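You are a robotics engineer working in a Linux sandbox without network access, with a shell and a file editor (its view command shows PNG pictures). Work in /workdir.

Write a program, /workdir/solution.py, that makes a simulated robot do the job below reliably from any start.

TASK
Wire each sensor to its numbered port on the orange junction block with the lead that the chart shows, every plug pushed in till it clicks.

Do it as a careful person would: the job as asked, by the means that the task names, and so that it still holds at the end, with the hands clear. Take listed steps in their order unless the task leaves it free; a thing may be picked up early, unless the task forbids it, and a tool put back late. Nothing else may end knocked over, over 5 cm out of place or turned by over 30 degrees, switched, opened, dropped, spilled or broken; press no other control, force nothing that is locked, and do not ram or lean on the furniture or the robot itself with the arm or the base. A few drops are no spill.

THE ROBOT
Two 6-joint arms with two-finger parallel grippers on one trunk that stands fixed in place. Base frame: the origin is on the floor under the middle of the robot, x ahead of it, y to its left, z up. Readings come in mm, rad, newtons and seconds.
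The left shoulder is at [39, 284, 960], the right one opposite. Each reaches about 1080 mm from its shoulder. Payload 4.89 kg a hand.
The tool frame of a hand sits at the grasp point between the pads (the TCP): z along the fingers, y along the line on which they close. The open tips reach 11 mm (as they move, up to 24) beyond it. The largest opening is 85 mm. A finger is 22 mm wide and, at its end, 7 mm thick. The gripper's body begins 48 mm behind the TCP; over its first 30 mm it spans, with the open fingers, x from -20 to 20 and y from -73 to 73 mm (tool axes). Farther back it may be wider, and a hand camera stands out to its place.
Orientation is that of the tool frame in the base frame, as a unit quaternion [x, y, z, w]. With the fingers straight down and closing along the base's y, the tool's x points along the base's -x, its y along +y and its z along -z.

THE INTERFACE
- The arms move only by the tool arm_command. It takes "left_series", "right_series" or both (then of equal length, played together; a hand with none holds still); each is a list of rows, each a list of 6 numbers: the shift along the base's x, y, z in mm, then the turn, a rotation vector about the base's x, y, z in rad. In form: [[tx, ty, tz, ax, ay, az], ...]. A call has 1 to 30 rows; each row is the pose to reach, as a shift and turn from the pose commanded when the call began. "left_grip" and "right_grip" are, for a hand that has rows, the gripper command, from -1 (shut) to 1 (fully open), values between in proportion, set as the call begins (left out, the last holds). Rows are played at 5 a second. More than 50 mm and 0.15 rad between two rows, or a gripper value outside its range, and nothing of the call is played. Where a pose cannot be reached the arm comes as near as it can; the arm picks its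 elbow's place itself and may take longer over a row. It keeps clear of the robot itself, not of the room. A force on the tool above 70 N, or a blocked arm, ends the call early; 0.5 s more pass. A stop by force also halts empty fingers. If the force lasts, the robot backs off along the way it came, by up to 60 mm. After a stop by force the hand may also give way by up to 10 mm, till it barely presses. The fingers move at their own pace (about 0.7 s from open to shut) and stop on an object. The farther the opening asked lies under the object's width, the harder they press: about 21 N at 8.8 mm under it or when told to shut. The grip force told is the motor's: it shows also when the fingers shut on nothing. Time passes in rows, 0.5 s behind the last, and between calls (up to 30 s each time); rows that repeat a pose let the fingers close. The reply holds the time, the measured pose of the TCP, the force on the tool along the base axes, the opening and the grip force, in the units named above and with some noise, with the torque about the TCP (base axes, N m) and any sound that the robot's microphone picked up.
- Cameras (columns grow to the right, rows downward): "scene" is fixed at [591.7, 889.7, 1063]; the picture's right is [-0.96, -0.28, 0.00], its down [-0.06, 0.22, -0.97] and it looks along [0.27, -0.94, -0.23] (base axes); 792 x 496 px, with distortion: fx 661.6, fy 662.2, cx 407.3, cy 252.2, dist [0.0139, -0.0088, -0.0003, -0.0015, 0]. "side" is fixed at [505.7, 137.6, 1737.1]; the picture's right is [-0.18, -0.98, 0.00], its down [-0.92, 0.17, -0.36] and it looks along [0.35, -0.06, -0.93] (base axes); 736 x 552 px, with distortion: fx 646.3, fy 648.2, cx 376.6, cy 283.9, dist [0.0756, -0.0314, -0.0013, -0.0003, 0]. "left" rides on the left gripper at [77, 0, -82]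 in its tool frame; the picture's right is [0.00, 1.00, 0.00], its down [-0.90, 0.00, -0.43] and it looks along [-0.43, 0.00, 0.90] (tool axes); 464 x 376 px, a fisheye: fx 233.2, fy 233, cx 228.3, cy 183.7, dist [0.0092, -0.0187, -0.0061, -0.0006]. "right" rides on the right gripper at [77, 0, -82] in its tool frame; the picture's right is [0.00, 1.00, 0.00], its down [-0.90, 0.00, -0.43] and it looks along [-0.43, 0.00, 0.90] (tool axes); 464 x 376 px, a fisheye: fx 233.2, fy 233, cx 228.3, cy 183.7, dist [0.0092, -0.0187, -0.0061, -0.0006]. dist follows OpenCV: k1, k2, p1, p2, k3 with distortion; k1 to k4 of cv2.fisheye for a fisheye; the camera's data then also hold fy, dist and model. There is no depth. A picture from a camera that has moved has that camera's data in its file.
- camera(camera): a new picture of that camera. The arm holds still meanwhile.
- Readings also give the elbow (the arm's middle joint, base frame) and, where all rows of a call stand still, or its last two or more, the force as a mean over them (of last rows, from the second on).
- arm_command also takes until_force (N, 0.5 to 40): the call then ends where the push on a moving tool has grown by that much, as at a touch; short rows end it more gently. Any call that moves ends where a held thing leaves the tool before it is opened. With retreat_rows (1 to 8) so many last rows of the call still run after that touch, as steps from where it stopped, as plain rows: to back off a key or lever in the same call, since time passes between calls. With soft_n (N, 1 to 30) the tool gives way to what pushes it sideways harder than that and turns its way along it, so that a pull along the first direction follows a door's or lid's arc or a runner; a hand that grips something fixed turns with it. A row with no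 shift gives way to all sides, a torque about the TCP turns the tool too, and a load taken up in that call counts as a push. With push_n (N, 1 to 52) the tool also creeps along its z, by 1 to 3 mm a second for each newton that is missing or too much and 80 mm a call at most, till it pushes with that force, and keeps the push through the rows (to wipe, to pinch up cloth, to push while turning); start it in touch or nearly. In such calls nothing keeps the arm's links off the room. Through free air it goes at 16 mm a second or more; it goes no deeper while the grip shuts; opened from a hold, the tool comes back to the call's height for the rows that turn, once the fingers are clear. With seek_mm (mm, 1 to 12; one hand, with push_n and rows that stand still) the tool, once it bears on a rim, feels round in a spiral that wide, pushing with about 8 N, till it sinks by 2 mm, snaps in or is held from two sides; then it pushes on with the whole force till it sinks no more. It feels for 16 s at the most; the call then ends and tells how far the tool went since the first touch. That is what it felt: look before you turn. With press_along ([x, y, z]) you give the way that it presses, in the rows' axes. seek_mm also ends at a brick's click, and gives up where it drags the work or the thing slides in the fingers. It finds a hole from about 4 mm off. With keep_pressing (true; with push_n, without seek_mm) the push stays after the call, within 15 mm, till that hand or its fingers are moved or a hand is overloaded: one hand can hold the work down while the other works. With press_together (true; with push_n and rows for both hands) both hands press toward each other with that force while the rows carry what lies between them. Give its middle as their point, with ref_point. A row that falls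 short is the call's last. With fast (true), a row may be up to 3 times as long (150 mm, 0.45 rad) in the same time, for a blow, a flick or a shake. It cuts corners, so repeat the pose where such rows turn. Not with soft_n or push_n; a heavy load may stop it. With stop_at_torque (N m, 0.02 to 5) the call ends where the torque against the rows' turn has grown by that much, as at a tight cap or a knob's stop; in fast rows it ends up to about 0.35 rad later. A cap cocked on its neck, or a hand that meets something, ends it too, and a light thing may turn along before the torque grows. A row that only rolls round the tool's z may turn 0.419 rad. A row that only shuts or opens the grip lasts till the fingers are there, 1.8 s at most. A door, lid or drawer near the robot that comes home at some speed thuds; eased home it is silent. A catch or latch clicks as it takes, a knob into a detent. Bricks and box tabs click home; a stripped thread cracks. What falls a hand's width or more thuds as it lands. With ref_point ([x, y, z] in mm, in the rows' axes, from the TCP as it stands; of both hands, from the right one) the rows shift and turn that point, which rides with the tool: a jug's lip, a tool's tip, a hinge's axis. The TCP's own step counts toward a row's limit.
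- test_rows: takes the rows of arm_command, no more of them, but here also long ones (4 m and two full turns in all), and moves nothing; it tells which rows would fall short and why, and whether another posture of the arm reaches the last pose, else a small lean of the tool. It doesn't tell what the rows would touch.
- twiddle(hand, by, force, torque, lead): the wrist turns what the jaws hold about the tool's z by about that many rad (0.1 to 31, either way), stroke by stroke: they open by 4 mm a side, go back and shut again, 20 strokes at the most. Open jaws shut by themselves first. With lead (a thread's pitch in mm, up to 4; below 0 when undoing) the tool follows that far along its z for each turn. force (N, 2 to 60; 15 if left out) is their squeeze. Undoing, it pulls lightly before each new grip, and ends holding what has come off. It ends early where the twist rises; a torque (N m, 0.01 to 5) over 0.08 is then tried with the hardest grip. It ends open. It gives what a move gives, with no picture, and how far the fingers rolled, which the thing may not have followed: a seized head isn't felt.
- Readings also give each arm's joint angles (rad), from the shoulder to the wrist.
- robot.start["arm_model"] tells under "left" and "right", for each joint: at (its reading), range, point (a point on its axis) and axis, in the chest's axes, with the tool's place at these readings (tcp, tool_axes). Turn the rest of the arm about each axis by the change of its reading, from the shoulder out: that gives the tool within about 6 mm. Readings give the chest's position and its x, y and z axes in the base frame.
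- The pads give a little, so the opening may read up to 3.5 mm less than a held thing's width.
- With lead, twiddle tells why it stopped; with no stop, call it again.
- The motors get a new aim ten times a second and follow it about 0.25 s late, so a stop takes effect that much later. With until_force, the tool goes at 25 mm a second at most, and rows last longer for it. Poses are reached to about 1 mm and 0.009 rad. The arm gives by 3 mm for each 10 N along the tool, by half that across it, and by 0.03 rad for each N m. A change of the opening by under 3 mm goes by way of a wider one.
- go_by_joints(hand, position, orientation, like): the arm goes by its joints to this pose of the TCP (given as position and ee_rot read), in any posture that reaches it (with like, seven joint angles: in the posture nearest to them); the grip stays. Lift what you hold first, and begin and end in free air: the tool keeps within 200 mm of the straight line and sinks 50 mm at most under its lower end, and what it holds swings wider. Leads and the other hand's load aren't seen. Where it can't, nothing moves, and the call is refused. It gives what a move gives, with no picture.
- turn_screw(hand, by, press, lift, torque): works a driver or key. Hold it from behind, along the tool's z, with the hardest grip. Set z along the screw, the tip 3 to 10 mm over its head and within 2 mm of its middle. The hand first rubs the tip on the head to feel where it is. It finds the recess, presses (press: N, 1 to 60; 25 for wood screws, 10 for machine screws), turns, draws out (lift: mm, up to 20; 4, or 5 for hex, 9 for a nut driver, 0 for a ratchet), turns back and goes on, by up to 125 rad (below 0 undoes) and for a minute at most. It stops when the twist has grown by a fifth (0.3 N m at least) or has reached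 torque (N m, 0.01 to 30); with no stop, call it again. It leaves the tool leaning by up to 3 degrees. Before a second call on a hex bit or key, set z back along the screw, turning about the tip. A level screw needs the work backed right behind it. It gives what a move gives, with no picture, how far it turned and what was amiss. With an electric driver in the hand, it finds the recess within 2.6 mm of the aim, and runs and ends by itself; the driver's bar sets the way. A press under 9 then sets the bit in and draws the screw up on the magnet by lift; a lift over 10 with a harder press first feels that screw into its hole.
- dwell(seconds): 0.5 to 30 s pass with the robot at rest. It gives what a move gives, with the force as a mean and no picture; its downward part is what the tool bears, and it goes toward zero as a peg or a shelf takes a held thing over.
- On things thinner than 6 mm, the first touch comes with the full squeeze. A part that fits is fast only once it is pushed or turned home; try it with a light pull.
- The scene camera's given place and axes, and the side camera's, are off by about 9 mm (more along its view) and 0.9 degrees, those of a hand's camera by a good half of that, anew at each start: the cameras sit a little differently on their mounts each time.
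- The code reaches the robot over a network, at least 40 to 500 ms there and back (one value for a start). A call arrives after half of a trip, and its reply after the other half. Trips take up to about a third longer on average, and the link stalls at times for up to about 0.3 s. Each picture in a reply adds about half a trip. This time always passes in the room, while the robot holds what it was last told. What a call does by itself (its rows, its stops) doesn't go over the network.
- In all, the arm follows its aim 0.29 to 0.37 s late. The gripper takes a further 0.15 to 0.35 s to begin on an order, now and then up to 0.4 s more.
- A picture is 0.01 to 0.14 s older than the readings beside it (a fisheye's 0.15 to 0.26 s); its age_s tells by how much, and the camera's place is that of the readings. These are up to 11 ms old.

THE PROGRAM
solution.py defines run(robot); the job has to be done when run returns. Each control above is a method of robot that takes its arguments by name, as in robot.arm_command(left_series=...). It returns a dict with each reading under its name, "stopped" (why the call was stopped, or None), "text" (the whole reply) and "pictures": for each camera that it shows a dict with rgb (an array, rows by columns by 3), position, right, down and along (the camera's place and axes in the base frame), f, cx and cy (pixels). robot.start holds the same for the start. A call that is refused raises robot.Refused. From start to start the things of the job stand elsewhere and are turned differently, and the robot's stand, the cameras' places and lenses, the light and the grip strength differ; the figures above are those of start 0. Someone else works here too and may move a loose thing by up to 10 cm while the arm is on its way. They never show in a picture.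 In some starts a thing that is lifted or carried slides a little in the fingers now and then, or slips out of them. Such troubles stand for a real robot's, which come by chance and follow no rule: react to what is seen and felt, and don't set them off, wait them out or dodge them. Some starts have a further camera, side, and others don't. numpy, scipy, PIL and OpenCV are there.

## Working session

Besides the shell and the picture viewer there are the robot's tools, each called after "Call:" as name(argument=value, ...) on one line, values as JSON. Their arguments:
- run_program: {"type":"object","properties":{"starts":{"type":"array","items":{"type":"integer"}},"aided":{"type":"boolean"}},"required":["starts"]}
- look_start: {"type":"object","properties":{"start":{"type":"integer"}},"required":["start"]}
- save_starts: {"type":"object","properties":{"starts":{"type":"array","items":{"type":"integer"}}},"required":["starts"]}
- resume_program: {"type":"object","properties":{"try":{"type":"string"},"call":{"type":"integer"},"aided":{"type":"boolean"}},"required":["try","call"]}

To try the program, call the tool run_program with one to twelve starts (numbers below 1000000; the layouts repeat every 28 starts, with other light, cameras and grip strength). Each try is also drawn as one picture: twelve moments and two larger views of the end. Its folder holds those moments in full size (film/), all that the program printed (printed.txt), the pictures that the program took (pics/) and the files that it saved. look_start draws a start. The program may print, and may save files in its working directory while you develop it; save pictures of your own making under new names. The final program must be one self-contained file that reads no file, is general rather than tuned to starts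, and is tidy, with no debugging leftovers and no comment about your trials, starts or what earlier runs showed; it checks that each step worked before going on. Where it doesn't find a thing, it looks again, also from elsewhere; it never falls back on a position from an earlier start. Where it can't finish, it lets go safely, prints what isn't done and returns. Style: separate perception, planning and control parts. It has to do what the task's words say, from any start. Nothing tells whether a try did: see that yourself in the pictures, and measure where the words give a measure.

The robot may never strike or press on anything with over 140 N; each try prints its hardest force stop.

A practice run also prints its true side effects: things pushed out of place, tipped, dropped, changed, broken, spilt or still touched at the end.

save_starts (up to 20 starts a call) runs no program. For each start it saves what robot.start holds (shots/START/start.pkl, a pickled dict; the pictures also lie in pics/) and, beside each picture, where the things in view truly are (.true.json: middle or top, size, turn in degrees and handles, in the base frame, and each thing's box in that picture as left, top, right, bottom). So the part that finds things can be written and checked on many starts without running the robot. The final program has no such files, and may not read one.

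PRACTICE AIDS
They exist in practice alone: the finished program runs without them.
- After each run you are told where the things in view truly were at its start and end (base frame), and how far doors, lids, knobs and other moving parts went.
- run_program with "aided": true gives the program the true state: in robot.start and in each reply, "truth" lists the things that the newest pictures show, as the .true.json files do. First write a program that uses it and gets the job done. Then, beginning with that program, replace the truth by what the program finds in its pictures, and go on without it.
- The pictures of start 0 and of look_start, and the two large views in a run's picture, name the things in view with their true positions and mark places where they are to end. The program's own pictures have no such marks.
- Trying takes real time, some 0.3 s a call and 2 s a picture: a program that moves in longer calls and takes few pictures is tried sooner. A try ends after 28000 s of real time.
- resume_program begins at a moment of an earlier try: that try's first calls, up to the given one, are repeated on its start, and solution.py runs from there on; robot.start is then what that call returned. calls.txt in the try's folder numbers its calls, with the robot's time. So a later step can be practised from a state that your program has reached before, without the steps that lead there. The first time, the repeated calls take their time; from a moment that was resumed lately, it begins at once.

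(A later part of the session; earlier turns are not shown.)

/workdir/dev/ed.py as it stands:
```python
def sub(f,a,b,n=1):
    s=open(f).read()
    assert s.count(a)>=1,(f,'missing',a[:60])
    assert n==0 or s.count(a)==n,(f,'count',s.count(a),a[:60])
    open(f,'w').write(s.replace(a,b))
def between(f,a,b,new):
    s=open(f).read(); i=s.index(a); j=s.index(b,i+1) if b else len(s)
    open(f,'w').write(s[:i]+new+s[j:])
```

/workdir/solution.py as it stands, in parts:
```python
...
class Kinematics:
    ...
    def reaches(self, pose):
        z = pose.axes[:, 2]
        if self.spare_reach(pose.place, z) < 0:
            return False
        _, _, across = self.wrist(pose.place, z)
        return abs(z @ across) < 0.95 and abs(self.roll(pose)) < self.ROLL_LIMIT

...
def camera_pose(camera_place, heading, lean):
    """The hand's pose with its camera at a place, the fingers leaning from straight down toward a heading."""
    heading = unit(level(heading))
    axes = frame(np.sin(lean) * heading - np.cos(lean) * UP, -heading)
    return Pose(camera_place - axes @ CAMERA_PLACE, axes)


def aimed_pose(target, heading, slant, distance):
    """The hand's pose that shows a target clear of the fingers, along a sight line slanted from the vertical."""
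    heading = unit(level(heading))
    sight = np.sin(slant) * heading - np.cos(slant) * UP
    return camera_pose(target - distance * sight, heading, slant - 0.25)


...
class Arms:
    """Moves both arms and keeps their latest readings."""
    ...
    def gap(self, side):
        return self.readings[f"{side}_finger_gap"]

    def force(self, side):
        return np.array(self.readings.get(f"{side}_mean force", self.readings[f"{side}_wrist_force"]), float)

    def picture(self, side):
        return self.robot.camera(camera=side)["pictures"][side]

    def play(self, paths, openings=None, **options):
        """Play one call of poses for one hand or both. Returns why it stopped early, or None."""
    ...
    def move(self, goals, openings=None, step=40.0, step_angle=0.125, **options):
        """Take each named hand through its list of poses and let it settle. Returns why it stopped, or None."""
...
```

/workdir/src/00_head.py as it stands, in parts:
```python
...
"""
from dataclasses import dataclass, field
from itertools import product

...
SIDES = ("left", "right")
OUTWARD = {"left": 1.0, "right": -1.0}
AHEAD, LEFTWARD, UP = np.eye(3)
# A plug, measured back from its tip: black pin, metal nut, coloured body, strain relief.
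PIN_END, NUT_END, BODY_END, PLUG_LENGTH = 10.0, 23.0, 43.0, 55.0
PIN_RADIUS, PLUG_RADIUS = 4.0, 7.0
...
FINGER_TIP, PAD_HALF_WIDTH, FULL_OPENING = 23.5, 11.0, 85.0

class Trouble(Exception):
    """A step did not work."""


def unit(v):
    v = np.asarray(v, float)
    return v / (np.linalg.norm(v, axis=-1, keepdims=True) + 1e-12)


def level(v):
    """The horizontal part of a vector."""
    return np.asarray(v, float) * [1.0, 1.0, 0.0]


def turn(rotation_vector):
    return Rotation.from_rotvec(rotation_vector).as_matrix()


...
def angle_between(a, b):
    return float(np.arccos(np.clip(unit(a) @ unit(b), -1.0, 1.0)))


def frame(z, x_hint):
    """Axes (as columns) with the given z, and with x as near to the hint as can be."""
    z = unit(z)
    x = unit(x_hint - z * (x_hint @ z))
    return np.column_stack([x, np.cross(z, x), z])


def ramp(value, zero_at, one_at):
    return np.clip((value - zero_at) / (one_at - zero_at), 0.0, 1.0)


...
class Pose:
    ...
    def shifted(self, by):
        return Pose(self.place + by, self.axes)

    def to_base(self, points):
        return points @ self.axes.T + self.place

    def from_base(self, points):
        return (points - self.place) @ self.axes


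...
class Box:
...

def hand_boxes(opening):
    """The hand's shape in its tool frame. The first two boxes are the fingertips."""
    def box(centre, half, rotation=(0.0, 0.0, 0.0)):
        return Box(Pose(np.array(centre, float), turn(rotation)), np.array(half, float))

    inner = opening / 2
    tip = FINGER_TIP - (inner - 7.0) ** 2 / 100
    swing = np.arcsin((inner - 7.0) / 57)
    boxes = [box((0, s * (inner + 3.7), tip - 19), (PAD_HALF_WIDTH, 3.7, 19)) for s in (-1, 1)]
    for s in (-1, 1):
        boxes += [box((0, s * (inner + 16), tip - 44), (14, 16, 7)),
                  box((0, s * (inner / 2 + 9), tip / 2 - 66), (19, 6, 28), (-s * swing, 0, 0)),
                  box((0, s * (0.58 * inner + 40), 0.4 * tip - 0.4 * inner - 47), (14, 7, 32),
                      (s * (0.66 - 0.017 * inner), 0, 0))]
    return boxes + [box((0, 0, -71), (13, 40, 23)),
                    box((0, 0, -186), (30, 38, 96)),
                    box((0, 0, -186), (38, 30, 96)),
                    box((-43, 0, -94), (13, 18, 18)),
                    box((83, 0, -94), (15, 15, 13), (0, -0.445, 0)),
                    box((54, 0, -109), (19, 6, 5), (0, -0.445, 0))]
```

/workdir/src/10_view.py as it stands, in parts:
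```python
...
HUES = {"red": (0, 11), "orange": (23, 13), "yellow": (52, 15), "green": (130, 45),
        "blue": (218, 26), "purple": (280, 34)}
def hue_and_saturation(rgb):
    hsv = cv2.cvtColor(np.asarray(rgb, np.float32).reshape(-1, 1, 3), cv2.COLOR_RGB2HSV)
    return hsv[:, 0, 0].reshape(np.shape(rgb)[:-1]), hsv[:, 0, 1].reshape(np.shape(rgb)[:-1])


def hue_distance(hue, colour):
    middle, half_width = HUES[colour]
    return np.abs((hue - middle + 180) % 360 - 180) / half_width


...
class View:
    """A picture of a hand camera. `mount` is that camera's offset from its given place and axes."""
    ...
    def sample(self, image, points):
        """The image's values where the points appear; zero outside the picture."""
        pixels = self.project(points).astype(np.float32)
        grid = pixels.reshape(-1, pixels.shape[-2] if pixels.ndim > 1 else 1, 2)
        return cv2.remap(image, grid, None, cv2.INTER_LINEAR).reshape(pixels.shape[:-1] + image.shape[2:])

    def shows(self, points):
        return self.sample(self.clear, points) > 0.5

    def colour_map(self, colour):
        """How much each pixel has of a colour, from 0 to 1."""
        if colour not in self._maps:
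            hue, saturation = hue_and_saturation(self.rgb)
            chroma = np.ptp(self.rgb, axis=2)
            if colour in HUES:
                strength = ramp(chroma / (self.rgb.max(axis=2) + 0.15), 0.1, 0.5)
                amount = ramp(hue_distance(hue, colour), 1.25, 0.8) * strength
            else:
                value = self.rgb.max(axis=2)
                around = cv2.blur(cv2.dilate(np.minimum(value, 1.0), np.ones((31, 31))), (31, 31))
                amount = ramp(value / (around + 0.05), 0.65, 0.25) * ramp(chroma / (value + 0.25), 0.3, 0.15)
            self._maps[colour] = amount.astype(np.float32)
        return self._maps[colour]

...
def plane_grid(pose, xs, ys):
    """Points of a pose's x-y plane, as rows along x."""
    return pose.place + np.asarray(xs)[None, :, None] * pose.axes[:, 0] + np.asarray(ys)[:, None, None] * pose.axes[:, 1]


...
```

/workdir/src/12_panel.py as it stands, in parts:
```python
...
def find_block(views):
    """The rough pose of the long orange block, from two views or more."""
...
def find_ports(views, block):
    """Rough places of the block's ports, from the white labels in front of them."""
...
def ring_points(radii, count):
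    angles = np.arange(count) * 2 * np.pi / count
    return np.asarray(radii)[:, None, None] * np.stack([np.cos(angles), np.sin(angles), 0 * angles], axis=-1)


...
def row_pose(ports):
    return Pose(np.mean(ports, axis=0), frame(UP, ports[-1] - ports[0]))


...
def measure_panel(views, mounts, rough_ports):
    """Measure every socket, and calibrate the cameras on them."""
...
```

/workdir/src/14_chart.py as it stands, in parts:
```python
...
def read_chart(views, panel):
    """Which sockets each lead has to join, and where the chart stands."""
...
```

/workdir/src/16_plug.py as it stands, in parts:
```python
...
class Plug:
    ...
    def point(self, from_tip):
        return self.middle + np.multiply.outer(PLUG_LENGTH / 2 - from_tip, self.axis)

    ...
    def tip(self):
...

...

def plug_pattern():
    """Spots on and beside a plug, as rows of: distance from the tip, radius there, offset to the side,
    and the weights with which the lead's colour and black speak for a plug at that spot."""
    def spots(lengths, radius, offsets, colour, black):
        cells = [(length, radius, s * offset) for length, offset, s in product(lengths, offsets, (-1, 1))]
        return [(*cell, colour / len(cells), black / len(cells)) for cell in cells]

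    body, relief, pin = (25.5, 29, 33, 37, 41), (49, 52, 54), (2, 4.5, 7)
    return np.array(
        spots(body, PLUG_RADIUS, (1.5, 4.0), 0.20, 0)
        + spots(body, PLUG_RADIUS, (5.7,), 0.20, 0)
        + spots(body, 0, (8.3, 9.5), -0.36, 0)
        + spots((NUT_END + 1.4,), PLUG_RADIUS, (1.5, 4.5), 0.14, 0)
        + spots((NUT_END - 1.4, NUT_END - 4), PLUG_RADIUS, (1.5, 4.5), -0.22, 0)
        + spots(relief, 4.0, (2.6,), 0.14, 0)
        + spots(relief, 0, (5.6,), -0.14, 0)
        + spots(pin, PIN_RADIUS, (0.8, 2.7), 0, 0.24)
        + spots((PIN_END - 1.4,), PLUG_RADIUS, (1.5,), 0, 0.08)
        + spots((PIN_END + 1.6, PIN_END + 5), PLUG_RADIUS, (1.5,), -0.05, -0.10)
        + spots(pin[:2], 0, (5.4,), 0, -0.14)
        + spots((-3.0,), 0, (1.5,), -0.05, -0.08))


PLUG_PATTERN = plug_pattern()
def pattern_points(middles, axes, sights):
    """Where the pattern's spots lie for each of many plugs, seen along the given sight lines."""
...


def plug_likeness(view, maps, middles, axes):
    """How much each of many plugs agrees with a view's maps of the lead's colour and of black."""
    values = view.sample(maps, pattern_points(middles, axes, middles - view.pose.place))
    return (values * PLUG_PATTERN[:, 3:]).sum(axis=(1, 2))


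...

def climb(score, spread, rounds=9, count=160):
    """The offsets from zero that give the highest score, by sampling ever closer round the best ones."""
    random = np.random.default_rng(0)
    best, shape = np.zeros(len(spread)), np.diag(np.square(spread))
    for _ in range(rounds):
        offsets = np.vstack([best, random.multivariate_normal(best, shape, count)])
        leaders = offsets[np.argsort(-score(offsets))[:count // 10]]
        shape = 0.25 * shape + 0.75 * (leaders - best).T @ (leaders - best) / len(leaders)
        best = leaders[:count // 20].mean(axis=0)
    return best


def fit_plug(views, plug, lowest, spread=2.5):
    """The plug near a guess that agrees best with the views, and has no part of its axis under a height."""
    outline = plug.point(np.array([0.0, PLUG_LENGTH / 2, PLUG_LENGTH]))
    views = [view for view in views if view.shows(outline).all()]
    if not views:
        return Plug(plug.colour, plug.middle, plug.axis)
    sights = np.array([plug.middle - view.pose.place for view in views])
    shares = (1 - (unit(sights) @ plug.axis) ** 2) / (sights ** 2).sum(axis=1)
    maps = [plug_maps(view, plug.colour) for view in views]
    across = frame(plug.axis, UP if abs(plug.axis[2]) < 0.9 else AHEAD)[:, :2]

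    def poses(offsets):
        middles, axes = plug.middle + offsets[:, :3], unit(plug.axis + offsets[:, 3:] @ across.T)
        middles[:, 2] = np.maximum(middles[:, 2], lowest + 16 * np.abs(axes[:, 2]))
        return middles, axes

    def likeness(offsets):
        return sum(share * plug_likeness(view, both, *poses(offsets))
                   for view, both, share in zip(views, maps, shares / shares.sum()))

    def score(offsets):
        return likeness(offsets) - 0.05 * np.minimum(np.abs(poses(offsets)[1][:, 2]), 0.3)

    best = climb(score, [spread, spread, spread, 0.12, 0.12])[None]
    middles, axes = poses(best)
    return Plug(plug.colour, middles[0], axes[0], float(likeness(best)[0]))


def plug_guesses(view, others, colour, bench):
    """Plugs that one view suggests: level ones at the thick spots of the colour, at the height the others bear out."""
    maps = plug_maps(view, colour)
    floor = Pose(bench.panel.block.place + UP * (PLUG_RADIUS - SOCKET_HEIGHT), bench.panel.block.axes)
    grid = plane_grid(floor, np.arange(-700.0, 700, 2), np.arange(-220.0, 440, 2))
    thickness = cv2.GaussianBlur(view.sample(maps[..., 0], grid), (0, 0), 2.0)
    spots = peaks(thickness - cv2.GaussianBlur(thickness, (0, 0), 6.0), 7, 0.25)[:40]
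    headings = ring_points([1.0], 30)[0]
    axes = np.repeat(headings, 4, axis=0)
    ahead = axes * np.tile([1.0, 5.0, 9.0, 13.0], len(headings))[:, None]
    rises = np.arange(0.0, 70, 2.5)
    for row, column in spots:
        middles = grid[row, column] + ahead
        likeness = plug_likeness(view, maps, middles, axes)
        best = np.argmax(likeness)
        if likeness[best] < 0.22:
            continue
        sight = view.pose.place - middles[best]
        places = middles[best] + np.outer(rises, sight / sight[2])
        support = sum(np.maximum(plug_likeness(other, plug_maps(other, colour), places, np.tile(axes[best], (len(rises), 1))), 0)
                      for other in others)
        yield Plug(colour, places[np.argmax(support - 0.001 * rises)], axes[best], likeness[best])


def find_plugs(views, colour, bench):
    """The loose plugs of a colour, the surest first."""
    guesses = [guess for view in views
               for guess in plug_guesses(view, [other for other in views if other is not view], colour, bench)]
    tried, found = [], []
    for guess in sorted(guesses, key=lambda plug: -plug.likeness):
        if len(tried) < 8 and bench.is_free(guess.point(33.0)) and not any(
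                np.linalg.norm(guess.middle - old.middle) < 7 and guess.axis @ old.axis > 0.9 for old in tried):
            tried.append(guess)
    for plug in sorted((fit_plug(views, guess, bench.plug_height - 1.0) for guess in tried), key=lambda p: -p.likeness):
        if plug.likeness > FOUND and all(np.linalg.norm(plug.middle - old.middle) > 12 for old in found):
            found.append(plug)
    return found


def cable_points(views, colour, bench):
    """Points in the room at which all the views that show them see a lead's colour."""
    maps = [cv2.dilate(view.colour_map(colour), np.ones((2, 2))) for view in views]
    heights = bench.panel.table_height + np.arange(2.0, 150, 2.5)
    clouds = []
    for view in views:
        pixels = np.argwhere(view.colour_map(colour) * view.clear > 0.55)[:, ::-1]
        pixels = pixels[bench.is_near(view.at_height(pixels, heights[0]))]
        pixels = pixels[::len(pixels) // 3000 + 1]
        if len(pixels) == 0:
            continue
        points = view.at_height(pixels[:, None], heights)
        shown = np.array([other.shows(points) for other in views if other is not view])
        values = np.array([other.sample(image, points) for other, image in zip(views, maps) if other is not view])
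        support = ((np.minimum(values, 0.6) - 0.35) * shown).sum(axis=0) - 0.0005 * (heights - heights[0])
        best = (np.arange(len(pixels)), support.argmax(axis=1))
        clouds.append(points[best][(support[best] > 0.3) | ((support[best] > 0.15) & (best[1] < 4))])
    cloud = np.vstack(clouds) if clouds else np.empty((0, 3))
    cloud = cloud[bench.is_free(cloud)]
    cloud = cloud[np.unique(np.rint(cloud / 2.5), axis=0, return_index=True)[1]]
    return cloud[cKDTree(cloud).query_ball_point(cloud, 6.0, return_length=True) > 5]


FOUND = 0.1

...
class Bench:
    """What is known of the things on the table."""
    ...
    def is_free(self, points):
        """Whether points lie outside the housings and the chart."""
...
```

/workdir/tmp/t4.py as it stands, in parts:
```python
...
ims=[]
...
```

View /workdir/tmp/v.png

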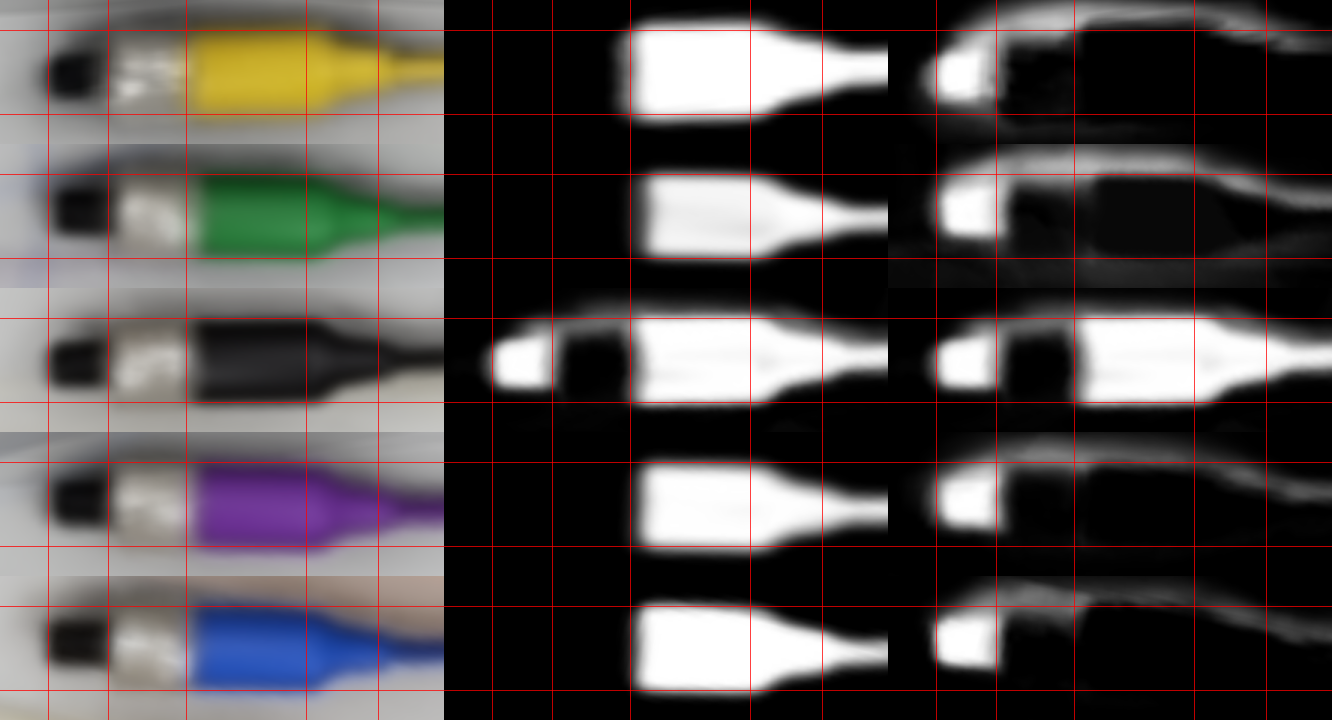

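```bash
cd /workdir; python3 - <<'E'
exec(open('dev/ed.py').read())
sub('src/00_head.py','10.0, 23.0, 43.0, 55.0','10.0, 24.0, 44.5, 55.0')
f='src/10_view.py'
between(f,'            hue, saturation = hue_and_saturation(self.rgb)','            self._maps[colour] = amount','''            value, chroma = self.rgb.max(axis=2), np.ptp(self.rgb, axis=2)
            strength = chroma / (value + 0.3)
            if colour in HUES:
                strength *= ramp(hue_distance(hue_and_saturation(self.rgb)[0], colour), 1.25, 0.8)
                amount = ramp(strength / np.maximum(cv2.dilate(strength, np.ones((9, 9))), 0.33), 0.2, 0.75)
            else:
                around = cv2.blur(cv2.dilate(np.minimum(value, 1.0), np.ones((31, 31))), (31, 31))
                amount = ramp(value / (around + 0.05), 0.56, 0.2) * ramp(strength, 0.26, 0.13)
''')
f='src/16_plug.py'
sub(f,'(25.5, 29, 33, 37, 41), (49, 52, 54), (2, 4.5, 7)','(27, 31, 35, 39, 43), (50, 53, 56), (1.6, 4.5, 7)')
sub(f,'spots(relief, 4.0, (2.6,), 0.14, 0)','spots(relief, 3.6, (2.3,), 0.14, 0)')
sub(f,'spots(relief, 0, (5.6,), -0.14, 0)','spots(relief, 0, (5.2,), -0.14, 0)')
between(f,'def plug_likeness','def climb','''def plug_likeness(view, maps, middles, axes, weights=PLUG_PATTERN[:, 3:]):
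    """How much each of many plugs agrees with a view's maps of the lead's colour and of black."""
    values = view.sample(maps, pattern_points(middles, axes, middles - view.pose.place))
    return (values * weights).sum(axis=(1, 2))


def plug_maps(view, colour):
    return np.dstack([view.colour_map(colour), view.colour_map("black")])


def shown_weights(view, plug):
    """The pattern's weights, less those of the spots that a hand hides."""
    points = pattern_points(plug.middle[None], plug.axis[None], plug.middle - view.pose.place)[0]
    return PLUG_PATTERN[:, 3:] * view.shows(points)[:, None]


''')
between(f,'def fit_plug','def plug_guesses','''def fit_plug(views, plug, resting_height):
    """The plug near a guess that agrees best with the views: flat on the table, unless they speak against that."""
    outline = plug.point(np.array([2.0, NUT_END, BODY_END]))
    views = [view for view in views if view.shows(outline).all()]
    if not views:
        return Plug(plug.colour, plug.middle, plug.axis)
    sights = np.array([plug.middle - view.pose.place for view in views])
    shares = (1 - (unit(sights) @ plug.axis) ** 2) / np.linalg.norm(sights, axis=1)
    looks = [(view, plug_maps(view, plug.colour), share * shown_weights(view, plug))
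             for view, share in zip(views, shares / shares.sum())]
    across = frame(plug.axis, UP if abs(plug.axis[2]) < 0.9 else AHEAD)[:, :2]

    def free(offsets):
        middles, axes = plug.middle + offsets[:, :3], unit(plug.axis + offsets[:, 3:] @ across.T)
        middles[:, 2] = np.maximum(middles[:, 2], resting_height + 16 * np.abs(axes[:, 2]))
        return middles, axes

    def flat(offsets):
        sight = sights[np.argmax(shares)]
        middle = plug.middle + sight * (resting_height - plug.middle[2]) / sight[2]
        return middle + level(offsets), unit(level(plug.axis + offsets[:, 2:] * across[:, 1]))

    def best(poses, spread):
        def likeness(offsets):
            return sum(plug_likeness(view, maps, *poses(offsets), weights) for view, maps, weights in looks)

        top = climb(likeness, spread)[None]
        middles, axes = poses(top)
        return Plug(plug.colour, middles[0], axes[0], float(likeness(top)[0]))

    lying, raised = best(flat, [2.5, 2.5, 0.12]), best(free, [2.5, 2.5, 3.0, 0.2, 0.12])
    return raised if len(views) > 1 and raised.likeness > lying.likeness + 0.05 else lying


def fit_held_plug(own_view, side_view, hand, held):
    """The plug between the fingers, in the tool frame, from the hand's own camera and one at its side."""
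    across = np.cross(LEFTWARD, held.axis)
    own_weights = PLUG_PATTERN[:, 3:] * ((PLUG_PATTERN[:, 1] > 0) | (PLUG_PATTERN[:, 0] < PIN_END))[:, None]
    maps = [plug_maps(view, held.colour) for view in (own_view, side_view)]
    for spread in ([3.5, 2.5, 0.15, 0.5, 0.02], [1.0, 1.0, 0.05, 0.3, 0.015]):
        weights = [own_weights, shown_weights(side_view, held.to_base(hand))]

        def poses(offsets, start=held):
            return (start.middle + offsets[:, [0, 1, 3]] @ np.array([start.axis, across, LEFTWARD]),
                    unit(start.axis + offsets[:, [2, 4]] @ np.array([across, LEFTWARD])))

        def likeness(offsets):
            middles, axes = poses(offsets)
            return sum(plug_likeness(view, both, hand.to_base(middles), axes @ hand.axes.T, weight)
                       for view, both, weight in zip((own_view, side_view), maps, weights))

        top = climb(likeness, spread, rounds=12, count=300)[None]
        middles, axes = poses(top)
        held = Plug(held.colour, middles[0], axes[0], float(likeness(top)[0] / np.maximum(weights, 0).sum()))
    return held


''')
sub(f,'''    maps = plug_maps(view, colour)
    floor''','''    maps, *other_maps = (plug_maps(each, colour) * each.clear[..., None] for each in (view, *others))
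    floor''')
sub(f,'''        support = sum(np.maximum(plug_likeness(other, plug_maps(other, colour), places, np.tile(axes[best], (len(rises), 1))), 0)
                      for other in others)''','''        support = sum(np.maximum(plug_likeness(other, both, places, np.tile(axes[best], (len(rises), 1))), 0)
                      for other, both in zip(others, other_maps))''')
sub(f,'bench.plug_height - 1.0','bench.plug_height')
sub(f,'FOUND = 0.1','FOUND = 0.3')
E
cat > src/32_plan.py <<'E'
@dataclass
class Grip:
    side: str
    plug: Plug
    pose: Pose
    opening: float
    held: Plug
    cost: float


class Obstacles:
    """What a hand has to keep clear of (housings, plugs, the chart) or had better not touch (cables)."""

    def __init__(self, bench, near, without=None):
        self.bench = bench
        plugs = [plug for plug in bench.seated + bench.loose
                 if without is None or np.linalg.norm(plug.middle - without.middle) > 10]
        rings = [plug.point(np.arange(4.0, 52, 5))[:, None]
                 + ring_points([6.0], 8) @ frame(plug.axis, np.array([0.6, 0.3, 0.7])).T for plug in plugs]
        tops = [plane_grid(box.pose.shifted(box.half[2] * UP),
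                           *(np.linspace(-half, half, int(half / 2) + 1) for half in box.half[:2]))
                for box in bench.housings]
        self.solid, self.cables = (self._near(clouds, near) for clouds in (rings + tops, bench.cables.values()))
        for plug in plugs:
            self.cables = self.cables[distance_from_plug(self.cables, plug) > PLUG_RADIUS + 3]

    @staticmethod
    def _near(clouds, place):
        points = np.vstack([np.empty((0, 3)), *(cloud.reshape(-1, 3) for cloud in clouds)])
        return points[np.linalg.norm(level(points - place), axis=1) < 190]

    def room(self, pose, opening):
        """The least distance of the fingertips, and of the rest of the hand, from anything solid."""
        boxes, local = hand_boxes(opening), pose.from_base(self.solid)
        distances = [box.distance(local).min(initial=50.0) for box in boxes]
        corners = pose.to_base(np.vstack([box.corners() for box in boxes]))
        chart = self.bench.chart.board.distance(corners).min() - 4
        table = corners[16:, 2].min() - self.bench.panel.table_height
        return min(distances[:2]), min(*distances[2:], chart, table)

    def cable_in_the_way(self, pose, opening):
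        """About how many millimetres of cable the hand meets as it comes down to a pose."""
        lowered = pose.from_base(self.cables[:, None] - np.outer([0.0, 15.0, 35.0], UP))
        return np.any([box.distance(lowered) < 1 for box in hand_boxes(opening)], axis=(0, 2)).sum() / CLOUD_DENSITY

    def cable_pinched(self, pose, opening):
        """About how many millimetres of cable lie where the fingertips land and close."""
        sweep = Box(Pose(np.array([0.0, 0.0, FINGER_TIP - 19]), np.eye(3)), np.array([PAD_HALF_WIDTH, opening / 2 + 7.4, 19]))
        return (sweep.distance(pose.from_base(self.cables)) < 1.5).sum() / CLOUD_DENSITY


def grip_pose(plug, table_height, opening, pitch, roll, yaw, from_tip):
    """A pose that takes a plug with the lower corners of the pads, the fingers at `pitch` to its axis.

    With a yaw the closing fingers turn the plug by that much. Also gives how far the corners reach past the
    plug's axis, and the plug as it will lie in the tool frame."""
    axis = turn(yaw * UP) @ plug.axis
    down = turn(roll * axis) @ frame(axis, -UP)[:, 0]
    axes = frame(np.cos(pitch) * axis + np.sin(pitch) * down, axis)
    spot = plug.point(from_tip)
    lowest = table_height + 0.7 + (opening / 2 + 7) * abs(axes[2, 1])
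    bite = min(8.0, (spot[2] - lowest) / -down[2])
    corner = np.array([-PAD_HALF_WIDTH * np.sign(np.cos(pitch)), 0.0, FINGER_TIP])
    contact = corner - bite * (down @ axes) + np.clip(-bite / np.tan(2 * pitch), -9, 9) * (axis @ axes)
    held = Plug(plug.colour, contact + (from_tip - PLUG_LENGTH / 2) * (axis @ axes), axis @ axes)
    return Pose(spot - axes @ contact, axes), bite, held


def best_grip(plug, bench, kinematics, pitches=(0.79, 0.96, 1.12), sides=SIDES):
    """The cheapest grip on a loose plug that an arm reaches with room for its hand, or None."""
    grips = []
    for pitch, roll, yaw, from_tip, margin in product(
            pitches, (0, -0.09, 0.09, -0.16, 0.16), np.arange(-8, 9) * 0.1, (33.0, 29.0, 38.0), (6.0, 3.0)):
        opening = 2 * (PLUG_RADIUS / np.cos(yaw) + 9 * abs(np.tan(yaw)) + margin)
        pose, bite, held = grip_pose(plug, bench.panel.table_height, opening, pitch, roll, yaw, from_tip)
        cost = (2 * abs(pitch - pitches[0]) + 2 * abs(roll) + 6 * abs(yaw) + 0.1 * abs(from_tip - 33)
                + 0.15 * (6 - margin) + 0.35 * max(0.0, 6 - bite))
        if bite > 3.4:
            grips += [Grip(side, plug, pose, opening, held, cost + 0.001 * -OUTWARD[side] * pose.place[1])
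                      for side in sides]
    obstacles, best = Obstacles(bench, plug.middle, without=plug), None
    for grip in sorted(grips, key=lambda grip: grip.cost):
        if best and grip.cost >= best.cost:
            break
        arm = kinematics[grip.side]
        if not (arm.reaches(grip.pose) and arm.reaches(grip.pose.shifted(50 * UP))):
            continue
        tips, rest = obstacles.room(grip.pose, grip.opening)
        if tips < 1 or rest < 3:
            continue
        grip.cost += (0.3 * max(0.0, 5 - tips) + 0.15 * max(0.0, 10 - rest)
                      + min(8.0, 0.8 * obstacles.cable_pinched(grip.pose, grip.opening))
                      + min(2.0, 0.02 * obstacles.cable_in_the_way(grip.pose, grip.opening)))
        if not best or grip.cost < best.cost:
            best = grip
    return best


def plugging_pose(held, tip, heading):
    """The hand's pose that stands the held plug upright with its tip at a place, the fingers toward a heading."""
    axes = frame(-UP, heading) @ frame(held.axis, np.cross(held.axis, LEFTWARD)).T
    return Pose(tip - axes @ held.tip, axes)


def plugging_heading(held, socket, bench, arm):
    """The best heading for a hand at a socket, or None if the arm cannot plug in there."""
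    obstacles, choices = Obstacles(bench, socket), []
    for swing in np.arange(-7, 8) * 0.13:
        heading = turn(swing * UP) @ bench.panel.away
        pose = plugging_pose(held, socket - PIN_END * UP, heading)
        if all(arm.reaches(pose.shifted(rise * UP + 10 * heading)) for rise in (-5, CARRY_HEIGHT)):
            room = min(obstacles.room(pose, RELEASE_OPENING)[1], 15.0)
            if room > 3:
                cost = abs(swing) - 0.1 * room + min(1.0, 0.01 * obstacles.cable_in_the_way(pose, RELEASE_OPENING))
                choices.append((cost, heading))
    return min(choices, key=lambda choice: choice[0])[1] if choices else None


def open_sockets(wire, bench):
    return [socket for socket in wire.sockets
            if all(np.linalg.norm(level(plug.middle - socket)) > 10 for plug in bench.seated)]


def next_step(bench, kinematics, setbacks):
    """The grip and the socket to do next, or None.

    A begun lead is finished first, and leads near the panel go before those behind them, as wired cables fall
    there. Of two plugs the worse placed goes first, into the nearer socket, so that the other moves little."""
    steps = []
    for wire in bench.chart.wires:
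        sockets = open_sockets(wire, bench)
        plugs = [plug for plug in bench.loose if plug.colour == wire.colour]
        depths = [bench.panel.block.from_base(plug.middle)[1] for plug in plugs]
        for plug, depth in zip(plugs, depths):
            order = 0.02 * np.mean(depths) - 0.03 * (abs(depth - EASY_DEPTH) - abs(np.mean(depths) - EASY_DEPTH))
            order += 3 * setbacks[wire.colour] + 4 * (len(sockets) - len(plugs)) - 6 * (len(sockets) == 1)
            steps.append((order, plug, sockets))
    best = None
    for order, plug, sockets in sorted(steps, key=lambda step: step[0]):
        if best and order >= best[0]:
            break
        for socket in sorted(sockets, key=lambda socket: np.linalg.norm(socket - plug.point(120.0))):
            usual = Plug(plug.colour, np.array([-4.0, 0.0, 23.0]), unit([1, 0, 1]))
            sides = [side for side in SIDES if plugging_heading(usual, socket, bench, kinematics[side]) is not None]
            grip = best_grip(plug, bench, kinematics, sides=sides)
            if grip:
                cost = order + max(0.2 * grip.cost, grip.cost - 4)
                best = (cost, grip, socket) if not best or cost < best[0] else best
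                break
    return best and best[1:]


def survey_poses(panel, spread, depth, height, lean):
    """Poses of both hands with their cameras to either side of the panel's middle."""
    middle = (panel.sockets.min(axis=0) + panel.sockets.max(axis=0)) / 2
    return {side: camera_pose(middle + panel.block.axes @ [-OUTWARD[side] * spread, depth, height], panel.away, lean)
            for side in SIDES}


def watching_pose(side, place, away):
    """A pose from which the free hand sees the other hand's plug from the side."""
    outward = OUTWARD[side] * np.cross(UP, away)
    return camera_pose(place + 225 * outward + 45 * away + 85 * UP, 0.45 * away - 0.9 * outward, 0.8)


def parking_pose(side, panel):
    """A pose that leaves the table to the other hand."""
    return camera_pose(np.array([560.0, OUTWARD[side] * 480, panel.table_height + 340]), AHEAD, 0.3)


E
python3 - <<'E'
exec(open('dev/ed.py').read())
sub('src/00_head.py','''

class Trouble''','''
# How the work is done.
CARRY_HEIGHT = 75.0
RELEASE_OPENING = 24.0
EASY_DEPTH = 115.0
CLOUD_DENSITY = 2.0


class Trouble''')
sub('src/00_head.py','def hand_boxes','@lru_cache(maxsize=None)\ndef hand_boxes')
sub('src/00_head.py','from itertools','from functools import lru_cache\nfrom itertools')
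sub('src/00_head.py','from dataclasses','from collections import Counter\nfrom dataclasses')
sub('src/16_plug.py','def plug_pattern','''def distance_from_plug(points, plug):
    """The distance of points from a plug's centre line."""
    along = np.clip((points - plug.middle) @ plug.axis, -PLUG_LENGTH / 2, PLUG_LENGTH / 2)
    return np.linalg.norm(points - plug.middle - np.outer(along, plug.axis), axis=1)


def plug_pattern''')
sub('src/16_plug.py','''    cloud = cloud[bench.is_free(cloud)]
''','''    cloud = cloud[bench.is_free(cloud)]
    for plug in bench.loose + bench.seated:
        if colour in (plug.colour, "black"):
            cloud = cloud[distance_from_plug(cloud, plug) > PLUG_RADIUS + 6]
''')
sub('src/32_plan.py','''        for plug in plugs:
            self.cables = self.cables[distance_from_plug(self.cables, plug) > PLUG_RADIUS + 3]
''','')
E
cat > src/52_job.py <<'E'
class Job:
    """Carries the wiring out step by step."""

    def __init__(self, robot):
        self.arms = Arms(robot)
        self.mounts = {side: np.zeros(6) for side in SIDES}
        self.bench = None
        self.views = []
        self.setbacks = Counter()

    # ---- Looking ----

    def go(self, poses, openings=None):
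        stopped = self.arms.move({side: [pose] for side, pose in poses.items()}, openings)
        if stopped:
            raise Trouble(f"a move ended early: {stopped}")

    def view(self, side):
        hands = [(self.arms.pose(each), round(self.arms.gap(each))) for each in SIDES]
        return View(self.arms.picture(side), self.mounts[side], hands)

    def look(self, poses):
        self.go(poses, dict.fromkeys(poses, FULL_OPENING))
        return [self.view(side) for side in poses]

    def study_panel(self, attempt):
        """Find the block, then measure its ports and the sensors from several sides."""
        ahead, aside, height = ((620, 0, 1130), (560, 90, 1190), (660, -90, 1160), (500, 0, 1230))[attempt]
        views = self.look({side: camera_pose(np.array([ahead, aside + 150 * OUTWARD[side], height]), AHEAD, 0.1)
                           for side in SIDES})
        block = find_block(views)

        def look_at_block(spread, swing, slant, distance):
            return self.look({side: aimed_pose(block.place - OUTWARD[side] * spread * block.axes[:, 0],
                                               turn(OUTWARD[side] * swing * UP) @ block.axes[:, 1],
                                               slant + 0.05 * attempt, distance + 10 * attempt) for side in SIDES})

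        views += look_at_block(120, 0.0, 0.15, 260)
        ports = find_ports(views, block)
        block = row_pose(ports)
        for place in ((160, -0.8, 0.55, 190), (170, 0.0, 0.65, 175), (150, 1.3, -0.2, 185)):
            views += look_at_block(*place)
        for mount in self.mounts.values():
            mount[:] = 0.0
        return measure_panel(views, list(self.mounts.values()), ports)

    def study_chart(self, panel, attempt):
        aside, distance = ((150, 390), (260, 420), (0, 420), (-180, 440), (120, 480))[attempt]
        return read_chart(self.look({
            side: aimed_pose(panel.block.to_base(np.array([aside - 100 * OUTWARD[side], 370, 110])),
                             panel.away, 1.15, distance) for side in SIDES}), panel)

    def study(self):
        panel = first_success(self.study_panel, 4)
        chart = first_success(lambda attempt: self.study_chart(panel, attempt), 5)
        self.bench = Bench(panel, chart)

    def survey(self):
        """Find the loose plugs and the cables. While a plug is missing, look from more places."""
        bench, self.views = self.bench, []
        for count, place in enumerate(((100, -110, 290, 0.22), (250, -20, 230, 0.3),
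                                       (120, 30, 210, 0.15), (380, -60, 260, 0.1)), 1):
            self.views += self.look(survey_poses(bench.panel, *place))
            if count > 1:
                wanted = {wire.colour: len(open_sockets(wire, bench)) for wire in bench.chart.wires}
                bench.loose = [plug for colour, number in wanted.items() if number
                               for plug in find_plugs(self.views, colour, bench)[:number]]
                if sum(plug.likeness > 0.48 for plug in bench.loose) == sum(wanted.values()):
                    break
        self.trace_cables()
        DEBUG_SURVEY(self)  # DEV

    def trace_cables(self):
        self.bench.cables = {wire.colour: cable_points(self.views, wire.colour, self.bench)
                             for wire in self.bench.chart.wires}

    # ---- Taking a plug ----

    def approach(self, grip):
        """Hover over a plug, look at it closely and return the grip for where it lies now."""
        arms, bench, side = self.arms, self.bench, grip.side
        self.go({side: grip.pose.shifted(150 * UP), other_side(side): parking_pose(other_side(side), bench.panel)})
        self.go({side: grip.pose.shifted(70 * UP)}, {side: 60.0})
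        close = self.view(side)
        self.views.append(close)
        plug = fit_plug(self.views, grip.plug, bench.plug_height)
        seen = plug_likeness(close, plug_maps(close, plug.colour), plug.middle[None], plug.axis[None])[0]
        DEBUG_PLUG(self, f"close {seen:.2f}", plug)  # DEV
        if seen < 0.4:
            raise Trouble(f"the {plug.colour} plug is not where it was")
        bench.loose = [other for other in bench.loose if other is not grip.plug] + [plug]
        self.trace_cables()
        grip = best_grip(plug, bench, arms.kinematics, sides=[side])
        if grip is None:
            raise Trouble(f"there is no room to take the {plug.colour} plug")
        return grip

    def take(self, grip):
        """Close the fingers on a plug and lift it. Returns the plug in the tool frame."""
        arms, side = self.arms, grip.side
        arms.move({side: [grip.pose.shifted(60 * UP)]}, {side: grip.opening})
        arms.move({side: [grip.pose.shifted(20 * UP)]}, step=12)
        arms.move({side: [grip.pose.shifted(15 * UP), grip.pose]}, step=5, until_force=4)
        short = arms.pose(side).place[2] - grip.pose.place[2]
        DEBUG("landed", arms.pose(side).place - grip.pose.place, arms.force(side))  # DEV
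        if short > 3.5:
            raise Trouble(f"the fingers met something beside the {grip.plug.colour} plug")
        arms.grip(side, 0.0)
        DEBUG("gap", arms.gap(side), arms.readings[side + "_gripper_force"], arms.force(side))  # DEV
        self.check_hold(side)
        held = grip.held.to_base(grip.pose).from_base(arms.pose(side))
        self.bench.loose = [plug for plug in self.bench.loose if plug is not grip.plug]
        arms.move({side: [arms.pose(side).shifted(110 * UP)]}, step=20)
        self.check_hold(side)
        return Plug(held.colour, held.middle * [1, 0, 1], unit(held.axis * [1, 0, 1]))

    def check_hold(self, side):
        if not 10.5 < self.arms.gap(side) < 17:
            raise Trouble(f"the {side} hand has no plug: its fingers are {self.arms.gap(side):.1f} mm apart")

    # ---- Plugging in ----

    def carry(self, side, held, socket, heading):
        """Take the plug along behind the panel, so that its cable stays there, and then over its socket."""
        arms, panel, watcher = self.arms, self.bench.panel, other_side(side)
        over = plugging_pose(held, socket + CARRY_HEIGHT * UP, heading)
        stopped = arms.move({side: [over.shifted(90 * panel.away), over]}, step=25, step_angle=0.11)
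        self.check_hold(side)
        if stopped:
            raise Trouble(f"the way to the socket was barred: {stopped}")
        self.go({watcher: watching_pose(watcher, held.to_base(over).middle, panel.away)})

    def inspect(self, side, held):
        """See how the plug lies in the fingers now."""
        seen = fit_held_plug(self.view(side), self.view(other_side(side)), self.arms.pose(side), held)
        DEBUG_HELD(self, side, held, seen)  # DEV
        return seen if seen.likeness > 0.35 else held

    def depth(self, side, held, socket):
        return socket[2] - held.to_base(self.arms.pose(side)).tip[2]

    def press_home(self, side, held, socket, heading):
        """Lower the plug into its socket and push till it clicks. Returns whether it did."""
        arms = self.arms

        def lower(heights, **options):
            arms.move({side: [plugging_pose(held, socket + height * UP, heading) for height in heights]}, **options)
            DEBUG("lower", heights, self.depth(side, held, socket), arms.force(side), arms.sounds)  # DEV

        lower([22], step=12)
        lower([5], step=5, until_force=6)
        self.check_hold(side)
        arms.sounds.clear()
        lower([3, -6], step=2.5, until_force=4)
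        if self.depth(side, held, socket) < 3:
            arms.play({side: [arms.pose(side)] * 3}, push_n=20, seek_mm=6, press_along=[0, 0, -1])
            DEBUG("seek", arms.readings["stopped"], arms.readings.get(f"the {side} tool went since the first touch"), self.depth(side, held, socket), arms.sounds)  # DEV
        if not arms.sounds and self.depth(side, held, socket) > 2:
            arms.move({side: [arms.pose(side).shifted((self.depth(side, held, socket) - 17) * UP)]}, step=2, until_force=22)
            DEBUG("push", self.depth(side, held, socket), arms.force(side), arms.sounds)  # DEV
        return any("snap" in sound or "click" in sound for sound in arms.sounds)

    def let_go(self, side):
        """Open the fingers, draw them back and raise the hand."""
        arms = self.arms
        arms.grip(side, max(RELEASE_OPENING, arms.gap(side)))
        pose = arms.pose(side)
        back = pose.shifted(-45 * pose.axes[:, 2])
        arms.move({side: [back]}, step=12)
        arms.move({side: [back.shifted(max(0.0, self.bench.panel.table_height + 190 - back.place[2]) * UP)]}, step=25)

    def plug_in(self, grip, socket):
        side = grip.side
        held = self.take(self.approach(grip))
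        heading = plugging_heading(held, socket, self.bench, self.arms.kinematics[side])
        if heading is None:
            raise Trouble("the socket cannot be reached with this grip")
        self.carry(side, held, socket, heading)
        for _ in range(3):
            held = self.inspect(side, held)
            if self.press_home(side, held, socket, heading):
                self.bench.seated.append(Plug(held.colour, socket + (PLUG_LENGTH / 2 - PIN_END) * UP, -UP))
                return
            self.arms.move({side: [plugging_pose(held, socket + CARRY_HEIGHT * UP, heading)]}, step=12)
            self.check_hold(side)
        raise Trouble(f"the {held.colour} plug did not click")

    def wire_all(self):
        for _ in range(20):
            if not self.unwired():
                return
            self.survey()
            step = next_step(self.bench, self.arms.kinematics, self.setbacks)
            if step is None:
                DEBUG("NO STEP")  # DEV
                return
            grip, socket = step
            DEBUG_STEP(self, grip, socket)  # DEV
            try:
                self.plug_in(grip, socket)
            except Trouble as trouble:
                print(f"Trying again: {trouble}.")
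                self.setbacks[grip.plug.colour] += 1
            self.let_go(grip.side)

    def unwired(self):
        return [wire.colour for wire in self.bench.chart.wires if open_sockets(wire, self.bench)]


def other_side(side):
    return SIDES[side == "left"]


def first_success(action, attempts):
    """The result of the first numbered attempt at an action that meets no trouble."""
    for attempt in range(attempts - 1):
        try:
            return action(attempt)
        except Trouble as trouble:
            print(f"Looking again: {trouble}.")
    return action(attempts - 1)


def run(robot):
    job = Job(robot)
    DEBUG_START(job)  # DEV
    job.study()
    job.wire_all()
    DEBUG_END(job)  # DEV
    print("Not wired:", job.unwired())
E
cat > dev/debug.py <<'E'


# ---- development aids ----
import pickle, time as _time
_S = dict(n=0, truth=None, calls=0, job=None, t0=_time.time())
_print = print
def DEBUG(*a):
    j = _S['job']
    with open('log.txt', 'a') as f:
        _print(f"[{_S['calls']} {j.arms.readings['clock'] if j else 0:.0f}s]", *[np.round(x, 2) if isinstance(x, (float, np.ndarray, np.floating)) else x for x in a], file=f)
def print(*a):
    DEBUG('PRINT', *a); _print(*a)
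class _Spy:
    def __init__(s, robot, job): s._r = robot; s._j = job
    def __getattr__(s, k):
        v = getattr(s._r, k)
        if k in ('start', 'Refused'): return v
        def f(**kw):
            _S['calls'] += 1
            r = v(**kw)
            if k == 'camera':
                _S['truth'] = r.get('truth'); pic = dict(r['pictures'][kw['camera']]); pic.pop('rgb')
                pickle.dump(dict(side=kw['camera'], pic=pic, truth=r.get('truth'), readings={a: b for a, b in s._j.arms.readings.items() if a not in ('pictures', 'truth', 'text')}), open(f"v{_S['calls']:03d}.pkl", 'wb'))
                _S.setdefault('pics', []).append(_S['calls']); _S.setdefault('truths', []).append(r.get('truth') or [])
            elif r.get('heard'): DEBUG('heard', r['heard'])
            return r
        return f
def true_plugs(T):
    out = []
    for t in T or []:
        if 'plug' in t['name']:
            col = t['name'].split()[0]; c = np.array(t['centre']); a = None
            for L in T:
                if L['name'] == col + ' lead':
                    cs = np.array(L['corners']); d = np.abs(np.linalg.norm(cs - c, axis=1) - 27.5)
                    if d.min() < 1.5: a = unit(c - cs[np.argmin(d)])
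            out.append((col, c, a, t))
    return out
def _err(plug, T=None):
    T = [t for t in true_plugs(T or _S['truth']) if t[0] == plug.colour]
    if not T: return ''
    _, c, a, t = min(T, key=lambda t: np.linalg.norm(t[1] - plug.middle))
    return f"err {(plug.middle - c).round(1)} tilt {np.degrees(angle_between(plug.axis, -UP)):.0f}/{t['tilt']}" + (f" ang {np.degrees(angle_between(a, plug.axis)):.0f}" if a is not None else '')
def _where(job, p):
    l = job.bench.panel.block.from_base(p.middle)
    return f"{p.colour[:3]}({l[0]:.0f},{l[1]:.0f},{l[2] + 33:.0f};{np.degrees(np.arctan2(p.axis[1], p.axis[0])):.0f}){p.likeness:.2f}"
def DEBUG_START(job):
    _S['job'] = job; job.arms.robot = _Spy(job.arms.robot, job)
def DEBUG_SURVEY(job):
    T = sum(_S['truths'][-len(job.views):], []); o = []
    for p in job.bench.loose:
        d = [np.linalg.norm(t[1] - p.middle) for t in true_plugs(T) if t[0] == p.colour]
        o.append(_where(job, p) + (f'!{min(d):.0f}' if d and min(d) > 3 else ''))
    DEBUG('survey', len(job.views), *o)
    b = job.bench; pl = lambda L: [(p.colour, p.middle, p.axis, p.likeness) for p in L]; P = b.panel
    pickle.dump(dict(mounts=job.mounts, pics=_S['pics'][-len(job.views):], seated=pl(b.seated), loose=pl(b.loose),
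        panel=((P.block.place, P.block.axes), P.ports, P.sensors, P.caps), board=(b.chart.board.pose.place, b.chart.board.pose.axes),
        wires=[(w.colour, w.sockets) for w in b.chart.wires], setbacks=dict(job.setbacks)), open(f"s{_S['calls']:03d}.pkl", 'wb'))
def DEBUG_PLUG(job, tag, p): DEBUG(tag, _where(job, p), _err(p))
def DEBUG_STEP(job, g, socket):
    DEBUG('STEP', g.side, _where(job, g.plug), 'to', job.bench.panel.block.from_base(socket)[:2].round(), f"cost {g.cost:.1f} open {g.opening:.0f} pitch {np.degrees(angle_between(g.held.axis, UP)):.0f} yaw {np.degrees(angle_between(g.held.to_base(g.pose).axis, g.plug.axis)):.0f} roll {np.degrees(g.pose.axes[2, 1]):.0f}")
def DEBUG_HELD(job, side, held, seen):
    P = job.arms.pose(side)
    DEBUG(f"held {seen.likeness:.2f} dtip", P.axes @ (seen.tip - held.tip), f"dang {np.degrees(angle_between(held.axis, seen.axis)):.1f}", 'prior', _err(held.to_base(P)), 'seen', _err(seen.to_base(P)), 'F', job.arms.force(side))
    pickle.dump(dict(mounts=job.mounts, pics=_S['pics'][-2:], side=side, held=(held.colour, held.middle, held.axis)), open(f"h{_S['calls']:03d}.pkl", 'wb'))
def DEBUG_END(job): DEBUG('real', round(_time.time() - _S['t0']), 'cpu', round(_time.process_time()))
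E
cat > dev/build.sh <<'E'
#!/bin/sh
# dev build (with logging) or, with "final", the clean one
cd /workdir
if [ "$1" = final ]; then cat src/*.py | grep -v '# DEV$' > solution.py; else cat src/*.py dev/debug.py $1 > solution.py; fi
python3 -c "import solution"
E
chmod +x dev/build.sh; dev/build.sh; python3 tmp/t4.py | grep -v '^==.*0\.9' | cut -c1-330 | head -8
```

```text
== 005_start0 4 rows are seen on the chart, and 5 sensors
pur 0.77:0.7,0.0,0.0,3d 0.77:0.1,-0.5,0.0,3d blu 0.78:0.2,0.1,0.0,59d 0.71:0.6,-0.6,0.0,1d 0.42:X bla 0.80:-0.6,0.2,0.0,2d 0.73:-0.8,0.3,0.0,1d gre 0.77:0.4,0.5,0.0,2d 0.75:0.1,0.5,0.0,3d yel 0.74:-0.2,-0.2,0.0,2d 0.73:-0.8,0.1,0.0,2d 2.5
== 006_start3 0 rows are seen on the chart, and 5 sensors
pur 0.80:0.9,-0.6,0.6,3d 0.75:0.6,-0.5,0.6,3d blu 0.71:-0.1,0.2,0.6,3d 0.71:0.5,0.3,0.6,2d bla 0.67:-1.3,-0.4,0.6,2d 0.65:-1.4,-0.4,0.6,3d gre 0.74:0.6,-0.2,0.6,2d 0.64:0.9,-0.0,0.6,3d yel 0.58:-1.1,-0.5,0.6,2d 0.51:-1.7,-0.5,0.6,4d 0.31:X 2.3
pur 0.78:-0.3,-0.3,0.4,3d 0.76:-0.6,-0.3,0.4,2d 0.34:X blu 0.78:-0.2,-0.0,0.4,2d 0.78:0.3,0.5,0.4,2d bla 0.82:-0.6,0.1,0.4,2d 0.76:-0.9,-0.0,0.4,0d 0.34:X gre 0.75:1.0,-0.4,0.4,2d 0.66:0.3,-0.7,0.4,2d yel 0.64:-1.2,-0.3,0.4,1d 0.61:-0.2,0.0,0.4,3d 0.39:X 2.3
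pur 0.77:-1.1,-0.0,0.1,2d 0.71:-1.4,-0.1,0.1,2d blu 0.79:-0.4,-0.4,0.1,3d 0.71:-1.4,-0.2,0.1,2d 0.36:X bla 0.81:0.0,0.1,0.1,1d 0.80:-0.6,0.7,0.1,0d 0.31:X gre 0.77:-0.3,1.1,0.1,2d 0.74:-0.9,0.3,0.1,2d yel 0.73:0.0,0.1,0.1,2d 0.70:-0.0,0.8,0.1,3d 0.33:X 2.3
pur 0.82:-1.2,-0.7,0.3,1d 0.81:-1.2,0.3,0.3,2d blu 0.80:-0.4,-0.6,0.3,3d 0.77:-0.5,-0.9,0.3,3d 0.46:X bla 0.56:-0.5,0.8,0.3,3d 0.35:X gre 0.85:-0.6,-0.1,0.3,2d 0.84:-1.1,-0.1,0.3,2d yel 0.67:0.2,0.4,0.3,5d 0.66:0.3,0.2,0.3,3d 0.38:X 1.6
pur 0.79:0.4,2.2,0.4,3d 0.78:0.3,1.8,0.4,2d blu 0.79:-1.4,0.7,0.4,3d 0.71:-1.5,0.4,0.4,3d 0.40:X bla 0.70:-0.4,-0.4,0.4,7d 0.48:-2.9,0.0,-1.6,7d 0.43:X gre 0.78:1.5,1.3,0.4,0d 0.68:0.8,2.0,0.4,2d yel 0.73:0.2,-1.5,0.4,2d 0.70:0.8,-0.6,0.4,2d 0.34:X 1.8
```

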